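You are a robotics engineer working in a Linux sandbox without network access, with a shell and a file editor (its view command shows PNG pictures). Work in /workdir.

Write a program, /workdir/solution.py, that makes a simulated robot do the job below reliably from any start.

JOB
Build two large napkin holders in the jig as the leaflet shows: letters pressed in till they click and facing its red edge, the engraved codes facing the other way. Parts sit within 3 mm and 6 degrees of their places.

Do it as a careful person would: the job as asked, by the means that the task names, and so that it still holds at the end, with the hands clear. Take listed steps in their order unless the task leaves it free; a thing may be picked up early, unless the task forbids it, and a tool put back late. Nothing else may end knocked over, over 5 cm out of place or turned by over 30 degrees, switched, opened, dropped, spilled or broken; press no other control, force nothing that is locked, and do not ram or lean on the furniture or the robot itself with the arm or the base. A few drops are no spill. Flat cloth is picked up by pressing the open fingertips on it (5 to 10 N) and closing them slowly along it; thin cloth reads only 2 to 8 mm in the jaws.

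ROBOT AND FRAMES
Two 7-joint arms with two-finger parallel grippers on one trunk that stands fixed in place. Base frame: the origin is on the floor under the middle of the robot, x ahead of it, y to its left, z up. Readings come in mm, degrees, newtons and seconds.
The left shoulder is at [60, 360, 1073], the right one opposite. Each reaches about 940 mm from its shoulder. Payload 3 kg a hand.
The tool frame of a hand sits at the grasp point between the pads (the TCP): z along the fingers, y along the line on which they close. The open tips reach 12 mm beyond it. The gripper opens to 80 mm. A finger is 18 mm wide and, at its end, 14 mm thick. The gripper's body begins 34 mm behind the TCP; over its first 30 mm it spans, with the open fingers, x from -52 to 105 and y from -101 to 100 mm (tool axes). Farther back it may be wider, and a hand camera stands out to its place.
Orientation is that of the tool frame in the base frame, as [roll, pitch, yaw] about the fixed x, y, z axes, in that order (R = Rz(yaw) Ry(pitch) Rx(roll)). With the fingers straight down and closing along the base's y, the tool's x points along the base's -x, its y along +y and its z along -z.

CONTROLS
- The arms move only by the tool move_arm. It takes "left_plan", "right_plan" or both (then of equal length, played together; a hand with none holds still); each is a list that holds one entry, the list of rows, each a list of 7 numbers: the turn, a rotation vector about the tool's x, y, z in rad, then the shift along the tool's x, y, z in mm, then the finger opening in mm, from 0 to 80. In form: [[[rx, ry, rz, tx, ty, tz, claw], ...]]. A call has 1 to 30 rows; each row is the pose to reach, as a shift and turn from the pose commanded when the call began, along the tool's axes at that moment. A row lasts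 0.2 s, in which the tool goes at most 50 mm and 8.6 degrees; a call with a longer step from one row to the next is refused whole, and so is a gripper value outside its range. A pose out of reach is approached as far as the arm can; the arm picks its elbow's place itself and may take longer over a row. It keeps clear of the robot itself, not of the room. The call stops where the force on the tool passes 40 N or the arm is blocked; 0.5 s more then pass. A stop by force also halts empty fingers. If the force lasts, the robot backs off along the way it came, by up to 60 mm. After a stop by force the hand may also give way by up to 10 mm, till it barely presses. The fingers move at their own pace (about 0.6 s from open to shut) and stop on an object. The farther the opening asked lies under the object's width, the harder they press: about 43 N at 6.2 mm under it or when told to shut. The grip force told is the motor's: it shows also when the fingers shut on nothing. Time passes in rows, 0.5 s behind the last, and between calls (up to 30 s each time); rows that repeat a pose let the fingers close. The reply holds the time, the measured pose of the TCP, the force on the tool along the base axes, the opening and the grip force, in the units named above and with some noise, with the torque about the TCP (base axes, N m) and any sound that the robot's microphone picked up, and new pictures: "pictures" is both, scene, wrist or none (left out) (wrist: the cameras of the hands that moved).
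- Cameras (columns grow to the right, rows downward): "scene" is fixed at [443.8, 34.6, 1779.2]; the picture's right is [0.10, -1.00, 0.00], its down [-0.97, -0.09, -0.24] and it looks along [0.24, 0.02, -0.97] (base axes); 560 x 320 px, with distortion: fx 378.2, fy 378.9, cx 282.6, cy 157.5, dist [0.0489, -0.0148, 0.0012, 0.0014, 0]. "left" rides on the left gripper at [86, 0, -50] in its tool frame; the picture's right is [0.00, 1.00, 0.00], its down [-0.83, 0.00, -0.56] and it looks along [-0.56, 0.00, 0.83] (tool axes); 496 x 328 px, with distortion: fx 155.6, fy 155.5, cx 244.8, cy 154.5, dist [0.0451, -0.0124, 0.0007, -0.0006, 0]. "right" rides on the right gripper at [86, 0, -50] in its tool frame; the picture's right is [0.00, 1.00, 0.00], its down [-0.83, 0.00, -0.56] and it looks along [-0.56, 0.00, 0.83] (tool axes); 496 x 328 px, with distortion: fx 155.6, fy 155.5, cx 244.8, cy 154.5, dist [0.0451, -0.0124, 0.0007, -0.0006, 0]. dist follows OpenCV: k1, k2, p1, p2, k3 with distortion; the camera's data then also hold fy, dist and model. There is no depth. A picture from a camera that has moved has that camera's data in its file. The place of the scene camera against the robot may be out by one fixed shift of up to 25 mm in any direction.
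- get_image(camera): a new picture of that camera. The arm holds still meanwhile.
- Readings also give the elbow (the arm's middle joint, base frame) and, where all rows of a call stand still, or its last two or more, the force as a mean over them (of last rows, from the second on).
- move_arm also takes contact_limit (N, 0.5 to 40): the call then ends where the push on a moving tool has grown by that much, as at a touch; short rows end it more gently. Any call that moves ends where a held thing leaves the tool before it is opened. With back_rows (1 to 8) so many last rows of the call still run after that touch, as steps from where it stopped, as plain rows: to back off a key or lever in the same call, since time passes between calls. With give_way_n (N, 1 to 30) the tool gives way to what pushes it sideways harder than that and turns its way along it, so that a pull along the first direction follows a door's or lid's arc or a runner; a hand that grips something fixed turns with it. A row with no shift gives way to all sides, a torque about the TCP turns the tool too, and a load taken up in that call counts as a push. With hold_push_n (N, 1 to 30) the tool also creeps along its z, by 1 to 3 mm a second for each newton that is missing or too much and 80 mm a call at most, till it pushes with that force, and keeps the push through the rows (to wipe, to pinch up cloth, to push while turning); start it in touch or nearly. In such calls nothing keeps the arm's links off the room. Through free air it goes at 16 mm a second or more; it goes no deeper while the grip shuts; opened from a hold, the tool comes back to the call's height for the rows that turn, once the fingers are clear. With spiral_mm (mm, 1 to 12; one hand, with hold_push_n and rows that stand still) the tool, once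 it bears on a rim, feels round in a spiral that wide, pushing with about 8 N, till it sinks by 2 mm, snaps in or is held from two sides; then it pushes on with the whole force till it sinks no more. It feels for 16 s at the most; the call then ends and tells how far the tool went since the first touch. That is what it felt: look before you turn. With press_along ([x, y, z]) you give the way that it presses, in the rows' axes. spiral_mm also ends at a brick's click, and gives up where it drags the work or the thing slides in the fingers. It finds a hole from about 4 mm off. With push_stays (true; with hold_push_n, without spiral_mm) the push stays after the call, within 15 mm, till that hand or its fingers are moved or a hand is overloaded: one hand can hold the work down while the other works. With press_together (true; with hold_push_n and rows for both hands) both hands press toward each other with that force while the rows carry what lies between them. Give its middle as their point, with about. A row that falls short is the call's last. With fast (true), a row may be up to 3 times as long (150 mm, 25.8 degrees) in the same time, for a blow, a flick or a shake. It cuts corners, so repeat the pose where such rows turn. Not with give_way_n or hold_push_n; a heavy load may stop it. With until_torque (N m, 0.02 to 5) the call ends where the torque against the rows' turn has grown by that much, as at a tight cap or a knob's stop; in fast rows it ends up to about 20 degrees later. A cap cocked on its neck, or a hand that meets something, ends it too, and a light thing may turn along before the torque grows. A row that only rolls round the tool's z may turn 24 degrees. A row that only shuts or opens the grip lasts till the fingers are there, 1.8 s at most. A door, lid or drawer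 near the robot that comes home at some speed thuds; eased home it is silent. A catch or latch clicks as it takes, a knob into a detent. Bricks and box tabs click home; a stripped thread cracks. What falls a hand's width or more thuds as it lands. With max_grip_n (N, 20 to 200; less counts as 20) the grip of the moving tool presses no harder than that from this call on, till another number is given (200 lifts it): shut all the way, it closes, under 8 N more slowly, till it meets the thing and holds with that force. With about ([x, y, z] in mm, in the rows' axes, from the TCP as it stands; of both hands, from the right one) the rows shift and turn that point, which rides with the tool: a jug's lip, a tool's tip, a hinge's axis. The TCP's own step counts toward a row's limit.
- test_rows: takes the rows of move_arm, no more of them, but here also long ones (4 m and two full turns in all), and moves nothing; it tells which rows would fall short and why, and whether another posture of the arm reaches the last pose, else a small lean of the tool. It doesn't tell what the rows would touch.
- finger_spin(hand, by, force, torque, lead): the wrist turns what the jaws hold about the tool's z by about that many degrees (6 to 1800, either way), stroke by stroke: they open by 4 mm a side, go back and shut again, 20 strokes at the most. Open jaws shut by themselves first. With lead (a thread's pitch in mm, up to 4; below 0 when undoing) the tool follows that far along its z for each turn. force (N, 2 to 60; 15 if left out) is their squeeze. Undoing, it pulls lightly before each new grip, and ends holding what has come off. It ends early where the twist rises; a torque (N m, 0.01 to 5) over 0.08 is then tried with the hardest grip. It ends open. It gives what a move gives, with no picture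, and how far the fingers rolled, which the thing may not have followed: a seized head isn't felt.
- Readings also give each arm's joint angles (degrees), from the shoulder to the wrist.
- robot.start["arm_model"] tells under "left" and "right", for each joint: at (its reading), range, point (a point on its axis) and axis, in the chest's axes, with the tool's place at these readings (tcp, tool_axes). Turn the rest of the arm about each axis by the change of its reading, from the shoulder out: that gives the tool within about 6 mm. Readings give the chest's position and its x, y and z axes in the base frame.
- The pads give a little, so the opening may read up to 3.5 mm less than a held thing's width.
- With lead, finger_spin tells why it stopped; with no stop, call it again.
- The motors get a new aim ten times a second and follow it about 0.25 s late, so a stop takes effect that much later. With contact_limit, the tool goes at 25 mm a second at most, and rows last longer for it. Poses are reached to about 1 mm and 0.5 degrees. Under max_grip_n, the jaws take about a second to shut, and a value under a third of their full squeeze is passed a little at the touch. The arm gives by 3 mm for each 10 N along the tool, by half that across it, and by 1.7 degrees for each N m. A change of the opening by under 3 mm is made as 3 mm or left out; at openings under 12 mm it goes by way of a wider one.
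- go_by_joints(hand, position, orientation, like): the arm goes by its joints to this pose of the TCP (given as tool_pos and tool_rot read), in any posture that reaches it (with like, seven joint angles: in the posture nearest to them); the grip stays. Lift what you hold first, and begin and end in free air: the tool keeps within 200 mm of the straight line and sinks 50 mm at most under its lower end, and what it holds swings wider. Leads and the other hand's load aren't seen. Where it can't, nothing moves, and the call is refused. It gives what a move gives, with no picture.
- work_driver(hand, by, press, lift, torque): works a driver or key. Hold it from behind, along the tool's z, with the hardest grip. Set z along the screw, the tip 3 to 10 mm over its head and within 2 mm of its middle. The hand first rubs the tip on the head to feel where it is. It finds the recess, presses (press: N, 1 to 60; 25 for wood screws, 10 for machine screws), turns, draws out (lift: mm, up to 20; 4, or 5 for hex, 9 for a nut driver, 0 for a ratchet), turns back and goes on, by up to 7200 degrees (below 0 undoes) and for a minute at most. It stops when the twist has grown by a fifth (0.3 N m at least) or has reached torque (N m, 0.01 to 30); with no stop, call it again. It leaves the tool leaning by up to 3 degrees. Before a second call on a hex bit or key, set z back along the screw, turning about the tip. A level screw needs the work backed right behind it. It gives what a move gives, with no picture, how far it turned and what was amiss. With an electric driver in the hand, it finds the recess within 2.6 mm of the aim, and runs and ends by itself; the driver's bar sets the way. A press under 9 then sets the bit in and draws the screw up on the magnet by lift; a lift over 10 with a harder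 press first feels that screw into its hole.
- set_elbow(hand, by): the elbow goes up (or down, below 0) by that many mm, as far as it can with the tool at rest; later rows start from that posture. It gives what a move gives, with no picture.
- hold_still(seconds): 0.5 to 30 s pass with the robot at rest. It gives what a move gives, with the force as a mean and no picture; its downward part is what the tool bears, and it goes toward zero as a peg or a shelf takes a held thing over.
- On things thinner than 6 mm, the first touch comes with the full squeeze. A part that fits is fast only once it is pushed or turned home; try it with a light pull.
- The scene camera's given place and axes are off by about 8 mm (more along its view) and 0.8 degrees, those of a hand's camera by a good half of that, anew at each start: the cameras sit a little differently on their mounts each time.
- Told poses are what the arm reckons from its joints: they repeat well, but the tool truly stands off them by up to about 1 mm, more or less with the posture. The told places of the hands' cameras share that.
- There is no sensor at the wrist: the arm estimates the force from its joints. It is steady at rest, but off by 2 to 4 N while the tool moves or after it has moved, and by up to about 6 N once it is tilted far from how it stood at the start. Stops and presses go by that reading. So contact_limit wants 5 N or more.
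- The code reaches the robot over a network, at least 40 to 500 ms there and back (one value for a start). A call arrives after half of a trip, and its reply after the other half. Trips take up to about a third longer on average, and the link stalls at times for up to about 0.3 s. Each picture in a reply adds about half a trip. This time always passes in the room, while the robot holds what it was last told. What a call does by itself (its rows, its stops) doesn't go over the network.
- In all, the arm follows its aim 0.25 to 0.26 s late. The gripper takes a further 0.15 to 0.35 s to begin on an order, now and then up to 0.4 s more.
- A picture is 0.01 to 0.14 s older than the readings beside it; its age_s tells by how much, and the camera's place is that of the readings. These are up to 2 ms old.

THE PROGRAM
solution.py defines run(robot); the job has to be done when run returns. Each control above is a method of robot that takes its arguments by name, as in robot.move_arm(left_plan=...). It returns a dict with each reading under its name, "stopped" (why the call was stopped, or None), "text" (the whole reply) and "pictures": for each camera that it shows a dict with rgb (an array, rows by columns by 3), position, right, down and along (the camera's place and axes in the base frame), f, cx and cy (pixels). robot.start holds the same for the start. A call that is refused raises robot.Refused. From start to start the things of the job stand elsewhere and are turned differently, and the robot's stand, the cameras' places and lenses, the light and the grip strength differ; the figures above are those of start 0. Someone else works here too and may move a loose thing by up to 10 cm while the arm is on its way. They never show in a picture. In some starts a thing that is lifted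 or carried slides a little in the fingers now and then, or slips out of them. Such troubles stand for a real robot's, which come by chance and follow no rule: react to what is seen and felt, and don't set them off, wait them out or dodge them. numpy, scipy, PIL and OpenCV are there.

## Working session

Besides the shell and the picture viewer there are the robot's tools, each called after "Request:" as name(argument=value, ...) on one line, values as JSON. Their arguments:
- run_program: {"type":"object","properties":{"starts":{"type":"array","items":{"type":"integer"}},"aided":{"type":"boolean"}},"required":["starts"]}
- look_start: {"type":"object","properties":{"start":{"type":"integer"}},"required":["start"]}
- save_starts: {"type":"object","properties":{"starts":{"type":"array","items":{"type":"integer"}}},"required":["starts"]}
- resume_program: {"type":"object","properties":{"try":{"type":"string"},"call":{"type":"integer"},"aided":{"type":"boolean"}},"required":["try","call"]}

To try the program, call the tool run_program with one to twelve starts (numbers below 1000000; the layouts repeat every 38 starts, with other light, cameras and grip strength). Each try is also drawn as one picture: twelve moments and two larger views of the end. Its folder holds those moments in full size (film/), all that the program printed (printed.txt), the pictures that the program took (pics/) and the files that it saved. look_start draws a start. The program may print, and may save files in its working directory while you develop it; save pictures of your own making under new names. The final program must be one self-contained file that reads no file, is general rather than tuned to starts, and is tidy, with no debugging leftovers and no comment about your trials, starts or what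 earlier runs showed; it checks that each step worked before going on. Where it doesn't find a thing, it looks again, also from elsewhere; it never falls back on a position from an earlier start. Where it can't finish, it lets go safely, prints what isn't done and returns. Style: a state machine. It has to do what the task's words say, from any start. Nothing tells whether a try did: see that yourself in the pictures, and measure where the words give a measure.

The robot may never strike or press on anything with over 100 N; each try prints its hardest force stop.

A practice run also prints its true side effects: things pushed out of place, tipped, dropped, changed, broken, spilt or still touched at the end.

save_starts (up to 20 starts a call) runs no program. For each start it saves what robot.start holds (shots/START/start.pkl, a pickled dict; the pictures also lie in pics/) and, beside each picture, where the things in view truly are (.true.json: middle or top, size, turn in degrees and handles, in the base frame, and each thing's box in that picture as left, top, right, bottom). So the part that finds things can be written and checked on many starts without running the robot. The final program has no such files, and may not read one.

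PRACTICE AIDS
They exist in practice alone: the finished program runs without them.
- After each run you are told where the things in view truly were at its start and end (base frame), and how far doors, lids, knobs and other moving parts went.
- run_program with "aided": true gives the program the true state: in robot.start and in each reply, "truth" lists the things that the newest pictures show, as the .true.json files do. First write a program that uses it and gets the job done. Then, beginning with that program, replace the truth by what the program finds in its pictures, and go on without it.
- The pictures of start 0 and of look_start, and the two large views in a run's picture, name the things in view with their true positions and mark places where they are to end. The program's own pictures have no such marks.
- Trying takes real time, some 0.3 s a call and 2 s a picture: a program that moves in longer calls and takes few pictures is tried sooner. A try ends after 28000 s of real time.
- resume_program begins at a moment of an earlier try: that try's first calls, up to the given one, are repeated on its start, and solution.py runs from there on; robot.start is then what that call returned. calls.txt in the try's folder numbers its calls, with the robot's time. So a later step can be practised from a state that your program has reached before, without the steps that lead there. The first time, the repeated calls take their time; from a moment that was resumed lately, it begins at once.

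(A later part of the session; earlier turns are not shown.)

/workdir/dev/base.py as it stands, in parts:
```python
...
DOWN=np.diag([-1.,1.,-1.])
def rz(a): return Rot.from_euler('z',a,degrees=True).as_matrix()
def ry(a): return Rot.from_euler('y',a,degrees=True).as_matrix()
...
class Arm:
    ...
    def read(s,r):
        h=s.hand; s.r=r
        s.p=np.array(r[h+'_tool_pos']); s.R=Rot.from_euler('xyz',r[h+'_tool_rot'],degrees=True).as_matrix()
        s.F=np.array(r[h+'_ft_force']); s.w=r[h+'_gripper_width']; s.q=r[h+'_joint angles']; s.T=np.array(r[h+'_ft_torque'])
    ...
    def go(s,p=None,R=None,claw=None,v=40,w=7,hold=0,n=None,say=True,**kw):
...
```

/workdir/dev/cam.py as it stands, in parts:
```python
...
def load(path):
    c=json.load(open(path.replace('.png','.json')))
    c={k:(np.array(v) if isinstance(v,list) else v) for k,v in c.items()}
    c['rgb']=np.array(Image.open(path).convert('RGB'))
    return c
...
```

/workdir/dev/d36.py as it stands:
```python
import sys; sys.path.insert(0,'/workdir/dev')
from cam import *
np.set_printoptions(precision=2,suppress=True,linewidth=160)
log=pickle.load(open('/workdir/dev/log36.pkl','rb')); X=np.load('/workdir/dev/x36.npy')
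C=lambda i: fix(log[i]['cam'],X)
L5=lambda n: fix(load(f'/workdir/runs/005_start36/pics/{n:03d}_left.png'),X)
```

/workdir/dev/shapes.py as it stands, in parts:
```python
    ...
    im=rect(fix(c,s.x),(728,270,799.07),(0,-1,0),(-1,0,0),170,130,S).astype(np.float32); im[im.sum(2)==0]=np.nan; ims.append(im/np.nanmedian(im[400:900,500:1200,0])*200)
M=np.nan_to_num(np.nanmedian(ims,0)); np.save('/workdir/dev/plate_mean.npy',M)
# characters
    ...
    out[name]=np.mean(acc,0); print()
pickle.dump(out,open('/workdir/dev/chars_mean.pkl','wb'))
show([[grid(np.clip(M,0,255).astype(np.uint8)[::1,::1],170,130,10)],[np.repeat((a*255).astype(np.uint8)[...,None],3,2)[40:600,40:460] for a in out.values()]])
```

View /workdir/v/a.png

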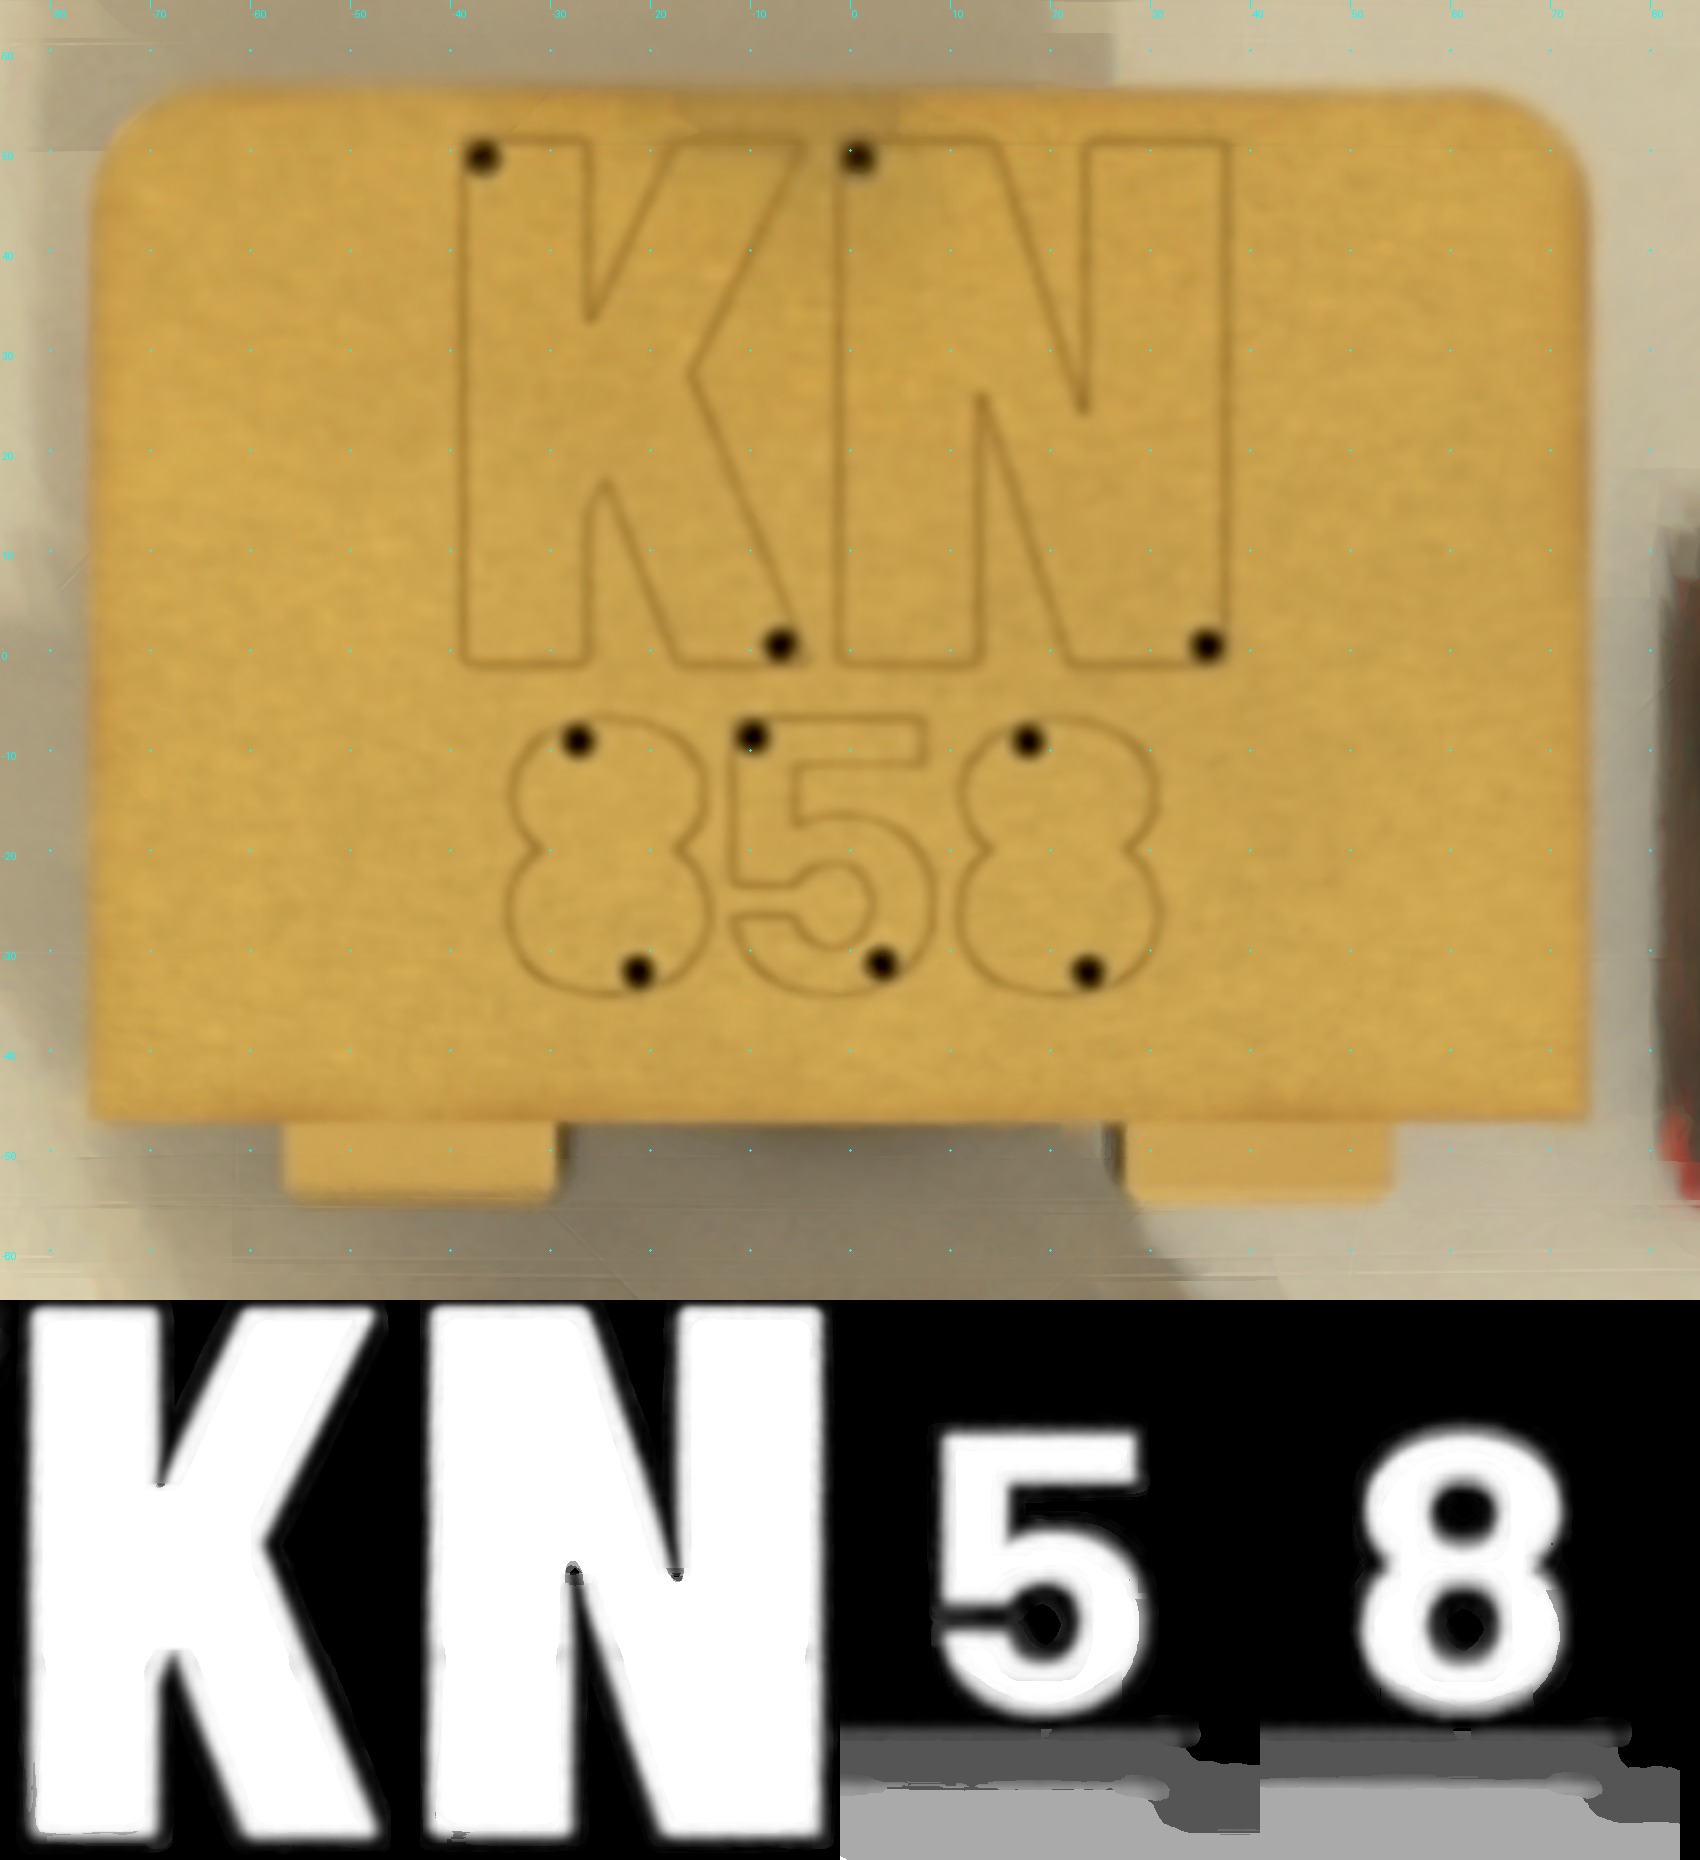

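```bash
cd /workdir; cat > dev/trace.py <<'E'
import sys; sys.path.insert(0,'/workdir/dev')
from d36 import *
from scipy import ndimage as ndi
from scipy.optimize import least_squares
M=np.load('dev/plate_mean.npy')[...,:2].mean(2); CM=pickle.load(open('dev/chars_mean.pkl','rb'))
HO=np.array([[-36.75,49.31],[-6.89,.45],[.83,49.29],[35.78,.35],[-27.17,-9.06],[-21.15,-32.26],[-9.74,-8.66],[3.21,-31.47],[17.86,-9.11],[23.86,-32.28]])
px=lambda L: np.array([[(x+.5)/10-85,65-(y+.5)/10] for x,y in L])
samp=lambda I,p,w=170,h=130: ndi.map_coordinates(I,[(h/2-p[...,1])*10-.5,(p[...,0]+w/2)*10-.5],order=1)
init={'K':px([(464,139),(587,139),(587,330),(675,139),(805,139),(691,373),(806,664),(678,664),(606,480),(587,518),(587,664),(464,664)]),
'N':px([(839,140),(995,140),(1086,420),(1086,140),(1227,140),(1227,664),(1071,664),(980,385),(980,664),(839,664)]),
'5':px([(732,717),(923,717),(923,765),(796,765),(796,826),(820,817),(850,815),(885,823),(915,845),(931,875),(935,905),(928,940),(908,970),(875,989),(835,995),(795,989),(762,972),(740,945),(731,915),(796,915),(806,937),(833,947),(860,937),(873,905),(862,874),(833,862),(810,869),(796,886),(732,886)]),
'8':px([(608,716),(650,722),(683,741),(701,768),(706,798),(698,830),(678,850),(700,872),(711,910),(704,948),(684,974),(650,990),(608,995),(566,990),(532,974),(512,948),(505,910),(516,872),(538,850),(518,830),(510,798),(515,768),(533,741),(566,722)])}
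def edges(V,step=.4):
    P=[];N=[];I=[];T=[]
    for i in range(len(V)):
        a,b=V[i],V[(i+1)%len(V)]; L=np.linalg.norm(b-a); d=(b-a)/L; n=max(2,int(L/step))
        for t in (np.arange(n)+.5)/n: P.append(a+t*(b-a)); N.append([-d[1],d[0]]); I.append(i); T.append(t)
    return map(np.array,(P,N,I,T))
res={}
for k,V in init.items():
    V0=V.copy()
    for it in range(3):
        P,N,I,T=edges(V); s=np.linspace(-.7,.7,29); pr=ndi.gaussian_filter1d(samp(M,P[:,None]+s[None,:,None]*N[:,None]),3,axis=1)
        j=pr.argmin(1); ok=(j>0)&(j<28)&(np.min(np.linalg.norm(P[:,None]-HO,axis=2),1)>3)
        if k in 'KN': ok&=np.min(np.linalg.norm(P[:,None]-V,axis=2),1)>2
        Q=P+s[j][:,None]*N
        def f(x):
            W=x.reshape(-1,2); R=W[I]*(1-T[:,None])+W[(I+1)%len(W)]*T[:,None]
            return np.r_[((R-Q)*N).sum(1)[ok],(W-V0).ravel()*.3]
        V=least_squares(f,V.ravel(),loss='soft_l1',f_scale=.1).x.reshape(-1,2)
    c=(V.min(0)+V.max(0))/2; res[k]=V-c
    print(k,'centre',c-[-1,.2],'size',V.max(0)-V.min(0)); print(np.round(V-c,1).tolist())
    P,N,I,T=edges(V-c); s=np.linspace(-2,2,81); sh=np.zeros(3)
    for it in range(3):
        pr=samp(CM[k],(P+sh[:2])[:,None]+s[None,:,None]*N[:,None],50,64); j=np.abs(pr-.5).argmin(1); d=s[j]
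        x=least_squares(lambda x:N@x[:2]+x[2]-d,np.zeros(3),loss='cauchy',f_scale=.1); sh[:2]+=x.x[:2]
    print(' shift',sh[:2],'edge offset',x.x[2],'resid',np.median(abs(x.fun)))
    if k=='8':
        from skimage import measure
E
sed -i '/skimage/d; s/    if k==.8.:/    if k=="8":\n        lab,n=ndi.label(CM[k]<.5)\n        for q in range(1,n+1):\n            yy,xx=np.nonzero(lab==q)\n            if 1000<len(xx)<8000: print("  eye",(xx.mean()+.5)\/10-25-sh[0],32-(yy.mean()+.5)\/10-sh[1],xx.std()*.2,yy.std()*.2)/' dev/trace.py; python3 dev/trace.py
python3 - <<'E'
import numpy as np
HO=np.array([[-36.75,49.31],[-6.89,.45],[.83,49.29],[35.78,.35],[-27.17,-9.06],[-21.15,-32.26],[-9.74,-8.66],[3.21,-31.47],[17.86,-9.11],[23.86,-32.28]])
print((HO-[-1,.2]).round(2).tolist())
E
```

```text
K centre [-20.32  24.74] size [34.74 53.06]
[[-17.3, 26.2], [-4.9, 26.0], [-4.8, 7.2], [4.2, 26.5], [17.0, 26.2], [5.4, 2.6], [17.4, -26.5], [4.1, -26.4], [-3.0, -8.0], [-5.0, -11.8], [-4.9, -26.3], [-17.4, -26.5]]
 shift [-0.45  0.85] edge offset 0.2530815585914414 resid 0.05284517317004267
N centre [19.27 24.47] size [38.82 52.55]
[[-19.3, 26.2], [-3.8, 26.3], [5.2, -1.5], [5.4, 26.3], [19.4, 26.2], [19.2, -26.1], [3.8, -26.3], [-5.3, 1.6], [-5.3, -26.3], [-19.4, -26.1]]
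 shift [-0.44  0.78] edge offset 0.2839629661931416 resid 0.0671315936198213
5 centre [ -0.73 -20.9 ] size [20.13 27.82]
[[-10.1, 13.9], [8.9, 13.8], [9.1, 9.5], [-3.7, 9.1], [-3.8, 3.3], [-1.1, 4.0], [1.8, 4.1], [5.3, 3.4], [8.2, 1.2], [9.8, -1.9], [10.1, -4.9], [9.7, -8.0], [7.6, -11.3], [4.3, -13.3], [0.3, -13.9], [-4.0, -13.3], [-7.1, -11.6], [-9.2, -8.9], [-9.8, -6.0], [-4.2, -5.9], [-2.6, -8.2], [0.1, -9.3], [2.8, -8.0], [4.2, -4.8], [2.9, -1.6], [0.4, -0.5], [-2.2, -1.2], [-4.1, -2.9], [-9.9, -2.7]]
 shift [-0.6  0.6] edge offset 0.24012663447654903 resid 0.05953438128871813
8 centre [-23.12 -20.84] size [20.4  27.67]
[[-0.1, 13.8], [4.0, 13.3], [7.4, 11.5], [9.4, 8.7], [9.6, 5.3], [8.8, 3.0], [7.0, 0.7], [9.1, -1.8], [10.2, -5.6], [9.5, -8.9], [7.3, -11.6], [4.2, -13.5], [-0.1, -13.8], [-4.4, -13.3], [-7.5, -11.7], [-9.4, -8.9], [-10.2, -5.3], [-9.3, -1.9], [-7.2, 0.7], [-9.0, 3.1], [-9.7, 5.9], [-9.2, 8.7], [-7.4, 11.4], [-4.3, 13.5]]
 shift [-0.68  0.82] edge offset 0.18721465456069164 resid 0.06668876191313237
  eye 0.06405823282429135 5.877759121613852 3.2757600766098904 3.015974017896543
  eye 0.04746454797861399 -5.213981413235563 3.5616113754424528 3.7468695640202996
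[[-35.75, 49.11], [-5.89, 0.25], [1.83, 49.09], [36.78, 0.15], [-26.17, -9.26], [-20.15, -32.46], [-8.74, -8.86], [4.21, -31.67], [18.86, -9.31], [24.86, -32.48]]
```

```bash
cd /workdir; cat > dev/e5.py <<'E'
def run(robot):
    L=Arm(robot,'left'); rng=np.random.default_rng(0)
    Rm=ry(-22)@rz(180)@DOWN
    L.go([600,200,950],rz(-90)@DOWN,say=False,claw=0); L.go([740,270,850],Rm,say=False,hold=2)
    def rel(ds):
        L.read(robot.move_arm(left_plan=[[[0,0,0,*map(float,Rm.T@np.array(d)),0] for d in ds]])); return L.p
    p0=L.p.copy(); print('steps',[np.round(rel([(0,.3,0)])-p0,1).tolist() for k in range(7)])
    cmd=np.zeros(3); E={k:[] for k in ('plain','wig','wig2','it1','it2','it3')}
    for k in range(8):
        t=rng.normal(0,8,3); E['plain'].append(rel([t-cmd]*2)-t); cmd=t
        a=np.arange(12); W=np.c_[np.cos(a*2.1),np.sin(a*2.1),np.cos(a*3.14)]*(2.5*(1-a/12))[:,None]
        E['wig'].append(rel(list(W)+[np.zeros(3)])-t)
        t=rng.normal(0,8,3); rel([t-cmd]*2); cmd=t
        a=np.arange(28); W=np.c_[np.cos(a*1.2),np.sin(a*1.2),np.cos(a*.8)]*(2*(1-a/28))[:,None]
        E['wig2'].append(rel(list(W)+[np.zeros(3)])-t)
    m=np.mean(E['wig2'],0)
    for k in range(8):
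        t=rng.normal(0,8,3); rel([t-cmd]*2); cmd=t
        for n in ('it1','it2','it3'):
            d=(t+m-L.p)*.8; cmd=cmd+d; E[n].append(rel([d]*2)-t)
    for k,v in E.items(): print(k,np.round(np.mean(v,0)-m,2),np.round(np.std(v,0),2))
    L.go([540,60,850],Rm,say=False)
    for k in range(4):
        L.go([542,60+k,768],Rm,say=False,hold=1); L.go([542,60+k,750],Rm,say=False,v=2,contact_limit=5); z=L.p[2]
        o=[]
        for j in range(4): rel([(0,0,-1)]*3); o.append((float(L.p[2]),float(L.F[2])))
        print(z,o)
    L.go([542,60,768],Rm,say=False,hold=1)
    r=robot.move_arm(left_plan=[[[0,0,0,0,0,0,0]]*8],hold_push_n=6,press_along=list(map(float,Rm.T@[0,0,-1]))); L.read(r); print(r['text'][:150],r['stopped'],[k for k in r if 'left' not in k and 'right' not in k])
    L.go([542,60,800],Rm,say=False,hold=1)
E
cat dev/base.py dev/e5.py > solution.py
```

```text
(no output)
```

Request:
run_program(starts=[36])

```text
start 36: the program ran to its end; ended at 187 s after 101 calls; force stops 0; side effects: none; picture: runs/010_start36/film.png
truly, at the start (base frame, mm): large slotted foot middle [505.0, 270.0, 758.0], turned -90.0 degrees; large engraved plate middle [595.0, 270.0, 804.0], turned -90.0 degrees; large drilled plate middle [728.0, 270.0, 797.0], turned -90.0 degrees; large slotted foot middle [505.0, -360.0, 758.0], turned -90.0 degrees; large engraved plate middle [595.0, -360.0, 804.0], turned -90.0 degrees; large drilled plate middle [728.0, -360.0, 797.0], turned -90.0 degrees; large letter k middle [576.0, 96.0, 755.0], turned -90.0 degrees; large letter n middle [576.0, 24.0, 755.0], turned -90.0 degrees; large digit eight middle [508.0, 60.0, 755.0], turned -90.0 degrees; large digit five middle [508.0, 112.0, 755.0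], turned -90.0 degrees; large digit eight middle [508.0, 8.0, 755.0], turned -90.0 degrees; large letter k middle [576.0, -186.0, 755.0], turned -90.0 degrees; large letter n middle [576.0, -114.0, 755.0], turned -90.0 degrees; large digit eight middle [508.0, -98.0, 755.0], turned -90.0 degrees; large digit five middle [508.0, -202.0, 755.0], turned -90.0 degrees; large digit eight middle [508.0, -150.0, 755.0], turned -90.0 degrees
truly, at the end (base frame, mm): large slotted foot middle [505.0, 270.0, 758.0], turned -90.0 degrees; large engraved plate middle [595.0, 270.0, 804.0], turned -90.0 degrees; large drilled plate middle [728.0, 270.0, 797.0], turned -90.0 degrees; large slotted foot middle [505.0, -360.0, 758.0], turned -90.0 degrees; large engraved plate middle [595.0, -360.0, 804.0], turned -90.0 degrees; large drilled plate middle [728.0, -360.0, 797.0], turned -90.0 degrees; large letter k middle [576.0, 96.0, 755.0], turned -90.0 degrees; large letter n middle [576.0, 24.0, 755.0], turned -90.0 degrees; large digit eight middle [508.0, 60.0, 755.0], turned -90.0 degrees; large digit five middle [508.0, 112.0, 755.0], turned -90.0 degrees; large digit eight middle [508.0, 8.0, 755.0], turned -90.0 degrees; large letter k middle [576.0, -186.0, 755.0], turned -90.0 degrees; large letter n middle [576.0, -114.0, 755.0], turned -90.0 degrees; large digit eight middle [508.0, -98.0, 755.0], turned -90.0 degrees; large digit five middle [508.0, -202.0, 755.0], turned -90.0 degrees; large digit eight middle [508.0, -150.0, 755.0], turned -90.0 degrees
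steps [[0.0, 0.0, 0.1], [0.0, 0.0, 0.1], [0.0, 0.0, 0.1], [0.0, 1.2, 0.1], [0.0, 1.2, 0.1], [0.0, 1.2, 0.1], [0.0, 1.2, 0.1]]
plain [-0.2  -0.01  0.04] [0.18 0.39 0.31]
wig [-0.19  0.07  0.1 ] [0.2  0.19 0.26]
wig2 [0. 0. 0.] [0.35 0.27 0.25]
it1 [-0.   -0.    0.13] [0.35 0.43 0.21]
it2 [-0.15 -0.08  0.12] [0.46 0.53 0.23]
it3 [ 0.14 -0.09 -0.13] [0.34 0.51 0.41]
760.5 [(760.5, 6.0), (760.5, 8.3), (760.4, 10.7), (760.5, 12.7)]
760.4 [(760.4, 3.4), (760.4, 5.8), (760.4, 8.0), (760.4, 10.4)]
760.5 [(760.5, 4.1), (760.5, 6.5), (760.5, 8.9), (760.5, 11.1)]
760.5 [(760.5, 4.1), (760.5, 6.5), (760.5, 8.8), (760.5, 11.1)]
time_s: 185.6
left_tool_pos: [542.0, 59.7, 760.5]
left_tool_rot: [179.7, -21.9, 0.2]
left_ft_force: [-0.5, -0.8, 7.6]
left_mean force: [-0.18, -0.93,  None ['stopped', 'text', 'time_s', 'chest position', 'chest axes', 'pictures']
```

```bash
cd /workdir; mkdir -p src; cat > src/1_geometry.py <<'E'
"""Builds two napkin holders in the jig, each kit with the arm on its side.

Lengths are in mm and angles in degrees. Poses are 4 x 4 matrices. The frame of a part has u to
the right and v upward as one reads it, and w out of its face, in which the origin lies. The
jig's frame has u to the right, v away from the red edge and w up from the pockets' floor.
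"""
import cv2
import numpy as np
from scipy.ndimage import gaussian_filter1d, map_coordinates
from scipy.spatial.transform import Rotation


# ---------------------------------------------------------------- poses

def shift(x=0.0, y=0.0, z=0.0):
    pose = np.eye(4)
    pose[:3, 3] = x, y, z
    return pose


def turn(axes, degrees):
    pose = np.eye(4)
    pose[:3, :3] = Rotation.from_euler(axes, degrees, degrees=True).as_matrix()
    return pose


def from_vector(vector):
    """The pose of a rotation vector in degrees followed by a shift."""
    pose = shift(*vector[3:6])
    pose[:3, :3] = cv2.Rodrigues(np.radians(vector[:3]))[0]
    return pose


def to_vector(pose):
    return np.r_[Rotation.from_matrix(pose[:3, :3]).as_rotvec(degrees=True), pose[:3, 3]]


inv = np.linalg.inv


def apply(pose, points):
    return np.asarray(points, float) @ pose[:3, :3].T + pose[:3, 3]


def gap(a, b):
    """Distance and angle between two poses."""
    vector = to_vector(inv(a) @ b)
    return np.linalg.norm(vector[3:]), np.linalg.norm(vector[:3])


def raised(pose, by):
    return shift(z=by) @ pose


def at_height(pose, z):
    return raised(pose, z - pose[2, 3])


def heading(pose):
    return np.degrees(np.arctan2(pose[1, 0], pose[0, 0]))


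def levelled(pose):
    return shift(*pose[:3, 3]) @ turn('z', heading(pose))


# ---------------------------------------------------------------- the parts

def box(u, v, width, height):
    """A rectangle, clockwise."""
    return [(u + a * width / 2, v + b * height / 2) for a, b in ((-1, 1), (1, 1), (1, -1), (-1, -1))]


def oval(u, v, half_width, half_height):
    """An ellipse, counter-clockwise."""
    return [(u + half_width * np.cos(a), v + half_height * np.sin(a)) for a in np.arange(12) * np.pi / 6]


def mirrored(half):
    """A clockwise outline from its right half."""
    return list(half) + [(-u, v) for u, v in reversed(half)]


class Shape:
    """A flat face: bright inside its clockwise outlines and dark inside the others."""

    def __init__(self, outlines, step, holes=(), margin=4.0):
        self.outlines = [np.array(outline, float) for outline in outlines]
        self.holes = np.array([(u, v, 0.0) for u, v in holes]).reshape(-1, 3)
        self.half = np.abs(np.vstack(self.outlines)).max(0)
        self.margin = margin
        points, tangents = [], []
        for outline in self.outlines:
            for a, b in zip(outline, np.roll(outline, -1, 0)):
                length = np.linalg.norm(b - a)
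                inset = 0.8 if length > 5 else 0.0
                count = max(1, round((length - 2 * inset) / step))
                for t in inset + (np.arange(count) + 0.5) / count * (length - 2 * inset):
                    points.append([*(a + (b - a) * t / length), 0.0])
                    tangents.append([*((b - a) / length), 0.0])
        self.points, self.tangents = np.array(points), np.array(tangents)

    def template(self, scale, angle):
        """The face as drawn at so many pixels a mm, and the mask of it and its margin."""
        outlines = [o @ turn('z', angle)[:2, :2].T * (scale, -scale) for o in self.outlines]
        half = np.ceil(np.abs(np.vstack(outlines)).max(0) + self.margin * scale).astype(int)
        size = 4 * (2 * half + 1)
        face = np.zeros(size[::-1], np.uint8)
        cv2.fillPoly(face, [np.round(4 * (o + half) + 1.5).astype(np.int32) for o in outlines], 255)
        face = cv2.resize(face, None, fx=0.25, fy=0.25, interpolation=cv2.INTER_AREA)
        mask = np.zeros_like(face)
        hull = cv2.convexHull(np.round(np.vstack(outlines) + half).astype(np.int32))
        cv2.fillPoly(mask, [hull], 1)
        cv2.polylines(mask, [hull], True, 1, max(1, round(2 * self.margin * scale)))
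        return face.astype(np.float32) / 255, mask.astype(np.float32)


THICKNESS = 5.5                 # plates and characters
PIN_LENGTH = 4.5
FOOT_THICKNESS, FOOT_WIDTH = 9.0, 58.0
SLOT_U, SLOT_V = 42.0, 22.3
PLATE_TOP, SHOULDER, TAB_END = 55.9, -47.4, -55.9
POCKET_U = 96.0

PLATE_OUTLINE = mirrored([(63, PLATE_TOP), (69, 54.3), (73.4, 49.9), (75, 43.9), (75, SHOULDER),
                          (55.5, SHOULDER), (55.5, TAB_END), (28.5, TAB_END), (28.5, SHOULDER)])
DRILLED = Shape([PLATE_OUTLINE], 3.0, holes=[
    (-35.75, 49.1), (-5.9, 0.25), (1.85, 49.1), (36.8, 0.15), (-26.15, -9.3),
    (-20.15, -32.45), (-8.75, -8.85), (4.2, -31.65), (18.85, -9.3), (24.85, -32.45)])
ENGRAVED = Shape([PLATE_OUTLINE], 3.0)
FOOT = Shape([box(0, 0, 150, FOOT_WIDTH)] + [
    box(a * SLOT_U, b * SLOT_V, 27.2, 5.6)[::-1] for a in (-1, 1) for b in (-1, 1)], 2.5)
FENCES = Shape([fence for p in (-POCKET_U, POCKET_U) for a in (-1, 1) for b in (-1, 1) for fence in (
    box(p + a * 64.0, b * 33.2, 24, 6), box(p + a * 79.4, b * 24.2, 6, 24))], 2.5)
LETTER_K = Shape([[(-17.3, 26.2), (-4.9, 26.2), (-4.9, 7.2), (4.1, 26.2), (17.0, 26.2), (5.4, 2.6),
                   (17.3, -26.3), (4.1, -26.3), (-3.0, -8.0), (-4.9, -11.8), (-4.9, -26.3),
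                   (-17.3, -26.3)]], 1.2)
LETTER_N = Shape([[(-19.3, 26.2), (-3.8, 26.2), (5.3, -1.5), (5.3, 26.2), (19.3, 26.2), (19.3, -26.2),
                   (3.8, -26.2), (-5.3, 1.5), (-5.3, -26.2), (-19.3, -26.2)]], 1.2)
DIGIT_5 = Shape([[(-10.0, 13.85), (9.0, 13.85), (9.0, 9.3), (-3.75, 9.3), (-3.75, 3.3), (-1.1, 4.0),
                  (1.8, 4.1), (5.3, 3.4), (8.2, 1.2), (9.8, -1.9), (10.1, -4.9), (9.7, -8.0),
                  (7.6, -11.3), (4.3, -13.3), (0.3, -13.9), (-4.0, -13.3), (-7.1, -11.6), (-9.2, -8.9),
                  (-9.8, -6.0), (-4.2, -5.9), (-2.6, -8.2), (0.1, -9.3), (2.8, -8.0), (4.2, -4.8),
                  (2.9, -1.6), (0.4, -0.5), (-2.2, -1.2), (-4.1, -2.8), (-10.0, -2.8)]], 1.0)
DIGIT_8 = Shape([mirrored([(1.5, 13.85), (4.15, 13.35), (7.4, 11.45), (9.3, 8.7), (9.65, 5.6), (8.9, 3.05),
                           (7.1, 0.7), (9.2, -1.85), (10.2, -5.45), (9.45, -8.9), (7.4, -11.65),
                           (4.3, -13.35), (1.5, -13.85)]),
                 oval(0, 5.9, 3.55, 3.3), oval(0, -5.2, 3.85, 4.05)], 1.0)
E
cat > src/2_vision.py <<'E'


# ---------------------------------------------------------------- vision

class View:
    """A picture with its camera. `mount` corrects the camera's told place, in its own axes."""

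    def __init__(self, picture, mount=np.eye(4), tool=None, opening=80.0):
        axes = np.array([picture['right'], picture['down'], picture['along']], float).T
        self.told = shift(*picture['position'])
        self.told[:3, :3] = Rotation.from_matrix(axes).as_matrix()
        self.mount, self.tool = mount, tool
        self.focal = np.array([picture['f'], picture.get('fy', picture['f'])])
        self.centre = np.array([picture['cx'], picture['cy']])
        self.dist = picture.get('dist', np.zeros(5))
        self.rgb = np.asarray(picture['rgb'], np.float32) / 255
        red, green, blue = np.moveaxis(self.rgb, 2, 0)
        self.light = (red + green) / 2
        self.wood = np.minimum(red, green) - 0.8 * blue
        self.red = red - np.maximum(green, blue)
        self.free = np.zeros(red.shape, np.uint8)
        self.free[2:-2, 2:-2] = 1
        if tool is not None:
            self._mask_hand(opening)

    def _mask_hand(self, opening):
        def block(*sections):
            points = [(a * x, side * (opening / 2 + y), z) for x, ys, z in sections for y in ys for a in (-1, 1)]
            cv2.fillPoly(self.free, [cv2.convexHull(np.round(self.project(apply(self.tool, points))).astype(np.int32))], 0)

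        for side in (-1, 1):
            block((9.5, (0, 14.5), 12), (9.5, (0, 14.5), -9))
            block((9.5, (7, 14.5), -9), (12, (12, 31), -36))
        self.free[int(self.project(apply(self.tool, (34, 0, -34)))[1]):] = 0

    @property
    def pose(self):
        return self.told @ self.mount

    def project(self, points, pose=None):
        """Pixels of points in the base frame; those out of sight land far outside the picture."""
        pose = self.pose if pose is None else pose
        q = (points - pose[:3, 3]) @ pose[:3, :3]
        depth = np.maximum(q[..., 2], 1.0)
        x, y = q[..., 0] / depth, q[..., 1] / depth
        k1, k2, p1, p2 = self.dist[:4]
        r = np.minimum(x * x + y * y, 4.0)
        radial = 1 + k1 * r + k2 * r * r
        pixels = np.stack([x * radial + 2 * p1 * x * y + p2 * (r + 2 * x * x),
                           y * radial + p1 * (r + 2 * y * y) + 2 * p2 * x * y], -1) * self.focal + self.centre
        return np.where(((q[..., 2] > 1) & (r < 4))[..., None], pixels, -1e3)

    def sees(self, pixels):
        return map_coordinates(self.free, [pixels[..., 1], pixels[..., 0]], order=0) > 0

    def flatten(self, channel, plane, half, scale):
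        """A channel as it lies on a plane, v upward, and where it is seen."""
        n = np.round(np.array(half) * scale).astype(int)
        u, v = np.meshgrid(np.arange(-n[0], n[0] + 1) / scale, np.arange(n[1], -n[1] - 1, -1) / scale)
        pixels = self.project(apply(plane, np.dstack([u, v, 0 * u]))).astype(np.float32)
        return cv2.remap(channel, pixels, None, cv2.INTER_LINEAR), cv2.remap(self.free, pixels, None, cv2.INTER_NEAREST) > 0

    def search(self, shape, plane, reach, angles=(0,), scale=1.0, channel='wood'):
        """Matches of a shape on a plane, within reach of its origin: (score, pose), best first."""
        image, seen = self.flatten(getattr(self, channel), plane, [reach + np.hypot(*shape.half) + shape.margin + 2] * 2, scale)
        seen = seen.astype(np.float32)
        image = image * seen
        middle = np.array(image.shape) // 2
        n = int(reach * scale)
        window = np.s_[middle[0] - n:middle[0] + n + 1, middle[1] - n:middle[1] + n + 1]
        scores = []
        for angle in angles:
            face, mask = shape.template(scale, angle)
            face = cv2.GaussianBlur(face, (0, 0), 0.7) * mask
            count, t, tt, i, ii, it = (cv2.filter2D(a, -1, b)[window].astype(float) for a, b in (
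                (seen, mask), (seen, face), (seen, face * face), (image, mask), (image * image, mask), (image, face)))
            count = np.maximum(count, 1)
            spread = np.maximum(tt - t * t / count, 0.02 * count) * (np.maximum(ii - i * i / count, 0) + 0.01 ** 2 * count)
            scores.append((it - t * i / count) / np.sqrt(spread) * np.minimum(1, count / mask.sum() / 0.8))
        best, which = np.max(scores, 0), np.argmax(scores, 0)
        matches = []
        for _ in range(4):
            row, column = np.unravel_index(best.argmax(), best.shape)
            matches.append((best[row, column], plane @ shift((column - n) / scale, (n - row) / scale) @ turn('z', angles[which[row, column]])))
            cv2.circle(best, (int(column), int(row)), int(shape.half.min() * scale), -1.0, -1)
        return matches

    def edges(self, shape, pose, reach, channel, chosen):
        """Where the outline's points are seen: (points, pixels, normals, weights) and how many were sought."""
        points = shape.points[chosen]
        pixels = self.project(apply(pose, points))
        along = self.project(apply(pose, points + 0.5 * shape.tangents[chosen])) - pixels
        along /= np.linalg.norm(along, axis=1, keepdims=True) + 1e-9
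        normals = np.c_[along[:, 1], -along[:, 0]]
        offsets = np.arange(-reach - 1.5, reach + 1.51, 0.25)
        rays = pixels[:, None] + offsets[None, :, None] * normals[:, None]
        visible = self.sees(pixels) & self.sees(pixels - 2 * normals) & self.sees(pixels + normals)
        image = getattr(self, channel)
        profile = np.mean([map_coordinates(image, np.moveaxis((rays + d * along[:, None])[..., ::-1], 2, 0), order=1, mode='nearest')
                           for d in (-0.7, 0, 0.7)], 0)
        fall = -4 * gaussian_filter1d(profile, 2.2, axis=1, order=1, mode='nearest')
        peak = 6 + (fall * np.exp(-0.5 * (offsets / (1.2 * reach)) ** 2))[:, 6:-6].argmax(1)
        rows = np.arange(len(points))
        for _ in range(2):
            peak += np.sign(fall[rows, peak + 1] - fall[rows, peak - 1]).astype(int) * (
                np.maximum(fall[rows, peak + 1], fall[rows, peak - 1]) > fall[rows, peak])
        a, b, c = (fall[rows, peak + k] for k in (-1, 0, 1))
        offset = offsets[peak] + 0.125 * (c - a) / np.maximum(2 * b - a - c, 1e-6)
        strong = np.percentile(b[visible], 75) if visible.any() else 1.0
        found = visible & (b >= np.maximum(a, c)) & (b > max(0.012, 0.25 * strong))
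        seen = pixels + offset[:, None] * normals
        return (points[found], seen[found], normals[found], np.minimum(b[found] / strong, 1)), visible.sum()

    def spots(self, points, pose, reach):
        """Where dark holes are seen, in the form of `edges`, as two marks each."""
        found, seen = [], []
        for point, pixel in zip(points, self.project(apply(pose, points))):
            radius = 1.6 * self.focal[0] / np.linalg.norm(apply(pose, point) - self.pose[:3, 3])
            n = int(reach + radius + 5)
            if not self.sees(pixel + np.array(box(0, 0, 2 * radius + 5, 2 * radius + 5))).all():
                continue
            corner = np.round(pixel) - n
            patch = cv2.getRectSubPix(self.light, (2 * n + 1, 2 * n + 1), tuple(np.round(pixel)))
            dark = 1 - patch / np.maximum(cv2.morphologyEx(cv2.GaussianBlur(patch, (0, 0), 0.7), cv2.MORPH_CLOSE, np.ones((int(radius + 3) * 2 + 1,) * 2)), 0.02)
            grid = np.dstack(np.meshgrid(np.arange(2 * n + 1), np.arange(2 * n + 1)))
            smooth = cv2.GaussianBlur(dark, (0, 0), 0.5 * radius)
            at = grid.reshape(-1, 2)[(smooth * (np.linalg.norm(grid - n, axis=2) <= reach + 1)).argmax()]
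            depth = dark[at[1], at[0]]
            if depth < 0.2:
                continue
            for _ in range(3):
                weight = np.clip(dark - 0.4 * depth, 0, None) * (np.linalg.norm(grid - at, axis=2) < radius + 2)
                at = (weight[..., None] * grid).sum((0, 1)) / weight.sum()
            found += [point] * 2
            seen += [corner + at] * 2
        return (np.reshape(found, (-1, 3)), np.reshape(seen, (-1, 2)), np.tile(np.eye(2), (len(found) // 2, 1)), np.full(len(found), 6.0))

    def misses(self, marks, pose, camera=None):
        points, pixels, normals, _ = marks
        return ((pixels - self.project(apply(pose, points), camera)) * normals).sum(1)


def solve(misses, weights, start, spread, scale):
    """Robust least squares. `spread` is how far each unknown may be expected to lie from zero."""
    x, spread = np.array(start, float), np.asarray(spread, float)
    for _ in range(4):
        r = misses(x)
        slopes = np.array([(misses(x + step) - r) * 100 for step in np.eye(len(x)) / 100]).T
        w = weights / (1 + (r / scale) ** 2) ** 2 / 0.3 ** 2
        x -= np.linalg.solve(slopes.T @ (w[:, None] * slopes) + np.diag(spread ** -2), slopes.T @ (w * r) + x / spread ** 2)
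    return x


FLAT = (0.02, 0.02, 10, 10, 10, 0.02)           # spreads: turns about and shifts along u, v, w
LYING = (0.15, 0.15, 10, 10, 10, 0.5)
FREE = (3, 3, 10, 10, 10, 4)


class Fit:
    """The pose of a shape from its edges and holes in views, and the share of them that agree."""

    def __init__(self, shape, views, guess, spread=LYING, reach=4.0, channel='wood', where=None, holes=None):
        chosen = np.ones(len(shape.points), bool) if where is None else where(shape.points, shape.tangents)
        holes = shape.holes if holes is None else holes
        x = np.zeros(7)
        for r in [r for r in (10.0, 6.0, 4.0, 2.5) if r <= reach] + [1.5, 1.5]:
            pose = guess @ from_vector(x)
            edges, sought = zip(*(view.edges(shape, pose, r, channel, chosen) for view in views))
            spots = [view.spots(holes if r <= 4 else holes[:0], pose, r) for view in views]
            self.marks = [tuple(np.concatenate(pair) for pair in zip(e, s)) for e, s in zip(edges, spots)]
            is_edge = np.concatenate([np.r_[np.ones(len(e[0])), np.zeros(len(s[0]))] for e, s in zip(edges, spots)])

            def misses(x):
                pose = guess @ from_vector(x)
                return np.concatenate([view.misses(m, pose) for view, m in zip(views, self.marks)]) - x[6] * is_edge

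            x = solve(misses, np.concatenate([m[3] for m in self.marks]), x, (*spread, 0.15), 0.5 * r)
        self.pose, self.bloom = guess @ from_vector(x), x[6]
        good = np.abs(misses(x)) < 0.7
        self.share = (good * is_edge).sum() / max(sum(sought), 0.3 * chosen.sum() * len(views))
        self.holes = int((good * (1 - is_edge)).sum()) // 2
        self.scatter = np.median(np.abs(misses(x))) if len(good) else np.inf
E
cat > dev/lib.py <<'E'
import glob,pickle,json,sys
from PIL import Image, ImageDraw
for f in sorted(glob.glob('/workdir/src/[1-9]_*.py')): exec(compile(open(f).read(),f,'exec'))
np.set_printoptions(precision=2,suppress=True,linewidth=170)
def overlay(view,items,s=3,box_=None,gain=1.3):
    im=Image.fromarray(np.clip(view.rgb*255*gain*(0.75+.25*view.free[...,None]),0,255).astype(np.uint8)); im=im.resize((im.width*s,im.height*s),Image.BICUBIC); d=ImageDraw.Draw(im); allp=[]
    for shape,pose in items:
        for p in view.project(apply(pose,np.vstack([shape.points,shape.holes]))):
            x,y=(p+.5)*s; d.ellipse([x-1,y-1,x+.5,y+.5],fill=(0,255,255))
            if p[0]>-500: allp.append((x,y))
    if box_ is True and allp:
        a=np.array(allp); lo=np.maximum(a.min(0)-20*s,0); hi=np.minimum(a.max(0)+20*s,im.size); im=im.crop((*lo.astype(int),*hi.astype(int)))
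    return np.array(im)
def show(rows,f='/workdir/v/a.png'):
    R=[]
    for r in rows:
        H=max(i.shape[0] for i in r); R.append(np.hstack([np.pad(i,((0,H-i.shape[0]),(0,2),(0,0))) for i in r]))
    W=max(i.shape[1] for i in R); Image.fromarray(np.vstack([np.pad(i,((0,2),(0,W-i.shape[1]),(0,0))) for i in R])).save(f)
def desc(p): return np.r_[p[:3,3],Rotation.from_matrix(p[:3,:3]).as_euler('xyz',degrees=True)]
E
cat > dev/t1.py <<'E'
exec(open('/workdir/dev/lib.py').read())
import time
log=pickle.load(open('/workdir/dev/log36.pkl','rb')); M=from_vector(np.load('/workdir/dev/x36.npy'))
def V(i):
    l=log[i]; T=shift(*l['p']); T[:3,:3]=l['R']; return View(l['cam'],M,T,l['w'])
P=lambda x,y,z: shift(x,y,z)@turn('z',-90)
ims=[]
for sh,g,ids,kw in [(DRILLED,P(728,270,799.3),(0,5,11,14,15,47),{}),(LETTER_K,P(576,96,760),(20,21,22,38,39),{}),(LETTER_N,P(576,24,760),(23,25),{}),(DIGIT_5,P(508,112,760),(26,27,28),{}),(DIGIT_8,P(508,60,760),(29,30,31),{}),(FOOT,P(505,270,763),(35,36,37),{}),(FENCES,P(705,-45,752),(38,39,40,41),{})]:
    for i in ids:
        v=V(i); t=time.time(); m=v.search(sh,g,60,angles=(-10,0,10)); t1=time.time(); f=Fit(sh,[v],m[0][1],FREE,**kw)
        print(i,np.round([a[0] for a in m[:3]],2),desc(f.pose),'bloom %.2f share %.2f holes %d sc %.2f'%(f.bloom,f.share,f.holes,f.scatter),'%.2f %.2f'%(t1-t,time.time()-t1))
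    ims.append(overlay(v,[(sh,f.pose)],3,True))
show([ims[:5],ims[5:6],ims[6:]])
E
python3 dev/t1.py
```

```text
0 [0.85 0.28 0.18] [728.3  271.09 798.9   -0.16   0.29 -89.99] bloom -0.08 share 0.98 holes 10 sc 0.23 0.10 0.03
5 [0.9  0.33 0.2 ] [728.04 271.07 798.79   0.05   0.42 -89.93] bloom -0.13 share 0.95 holes 10 sc 0.18 0.09 0.02
11 [0.87 0.36 0.21] [727.76 271.23 799.05  -0.09  -0.23 -90.06] bloom -0.04 share 0.80 holes 10 sc 0.38 0.09 0.02
14 [0.78 0.31 0.21] [728.14 270.76 798.87  -0.1   -0.04 -90.02] bloom -0.24 share 0.96 holes 10 sc 0.24 0.09 0.02
15 [0.82 0.33 0.2 ] [728.21 270.7  799.16  -0.24   0.18 -89.99] bloom -0.23 share 0.82 holes 9 sc 0.21 0.09 0.02
47 [0.62 0.28 0.12] [727.72 271.26 798.62  -0.51   0.13 -90.  ] bloom 0.19 share 0.96 holes 8 sc 0.15 0.09 0.02
20 [0.97 0.58 0.49] [576.62  96.48 760.31  -0.44   0.14 -90.06] bloom 0.28 share 0.98 holes 0 sc 0.09 0.04 0.02
21 [0.98 0.54 0.48] [576.93  96.3  759.3    0.76  -0.07 -90.05] bloom 0.51 share 0.97 holes 0 sc 0.09 0.04 0.02
22 [0.96 0.54 0.49] [576.66  96.32 760.09  -0.39   0.2  -90.11] bloom 0.42 share 0.97 holes 0 sc 0.10 0.04 0.02
38 [0.77 0.4  0.37] [577.93  96.13 761.5    0.31  -0.73 -90.01] bloom 0.38 share 0.99 holes 0 sc 0.09 0.04 0.01
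39 [0.89 0.44 0.41] [582.37  95.25 763.79   0.9   -0.33 -90.18] bloom 0.28 share 0.98 holes 0 sc 0.08 0.04 0.01
23 [0.97 0.54 0.49] [576.69  24.5  760.68  -0.86  -0.19 -90.19] bloom 0.29 share 0.96 holes 0 sc 0.08 0.04 0.02
25 [0.94 0.56 0.55] [576.69  24.6  760.43   0.29  -0.07 -90.13] bloom 0.30 share 0.97 holes 0 sc 0.10 0.04 0.02
26 [0.95 0.81 0.49] [508.67 112.5  758.61   2.84  -3.82 -90.79] bloom 0.52 share 1.00 holes 0 sc 0.08 0.03 0.01
27 [0.96 0.81 0.5 ] [509.39 112.57 757.3    2.54  -0.6  -90.26] bloom 0.60 share 0.99 holes 0 sc 0.08 0.03 0.01
28 [0.91 0.75 0.48] [508.16 112.23 759.32  -0.51   0.9  -90.22] bloom 0.48 share 0.99 holes 0 sc 0.10 0.03 0.01
29 [0.97 0.96 0.79] [509.    60.61 758.     0.82   0.15 -90.29] bloom 0.51 share 1.00 holes 0 sc 0.09 0.03 0.01
30 [0.96 0.94 0.79] [509.09  60.6  758.11   0.94  -0.54 -90.32] bloom 0.52 share 1.00 holes 0 sc 0.10 0.03 0.01
31 [0.9  0.86 0.73] [508.57  60.46 759.92   0.92   0.24 -89.96] bloom 0.34 share 1.00 holes 0 sc 0.09 0.03 0.01
35 [0.92 0.44 0.43] [505.43 271.48 762.29   0.16  -0.04 -90.09] bloom 0.22 share 1.00 holes 0 sc 0.11 0.07 0.02
36 [0.84 0.38 0.36] [505.57 270.64 762.66   0.48   0.06 -90.13] bloom 0.29 share 0.92 holes 0 sc 0.09 0.07 0.02
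37 [0.81 0.39 0.33] [505.84 270.73 762.53  -0.05  -0.23 -90.16] bloom 0.12 share 1.00 holes 0 sc 0.13 0.07 0.02
38 [0.68 0.25 0.18] [705.68 -44.95 752.99   0.39  -0.07 -90.15] bloom 0.08 share 0.79 holes 0 sc 0.24 0.23 0.02
39 [0.52 0.18 0.17] [704.72 -46.13 751.65  -0.05   1.06 -90.33] bloom 0.07 share 0.82 holes 0 sc 0.27 0.21 0.02
40 [0.73 0.2  0.19] [705.96 -44.25 753.13   0.17  -0.02 -90.1 ] bloom 0.17 share 0.81 holes 0 sc 0.23 0.21 0.02
41 [0.63 0.21 0.18] [705.21 -43.96 751.24  -2.46   0.12 -89.99] bloom 0.17 share 0.75 holes 0 sc 0.25 0.21 0.02
```

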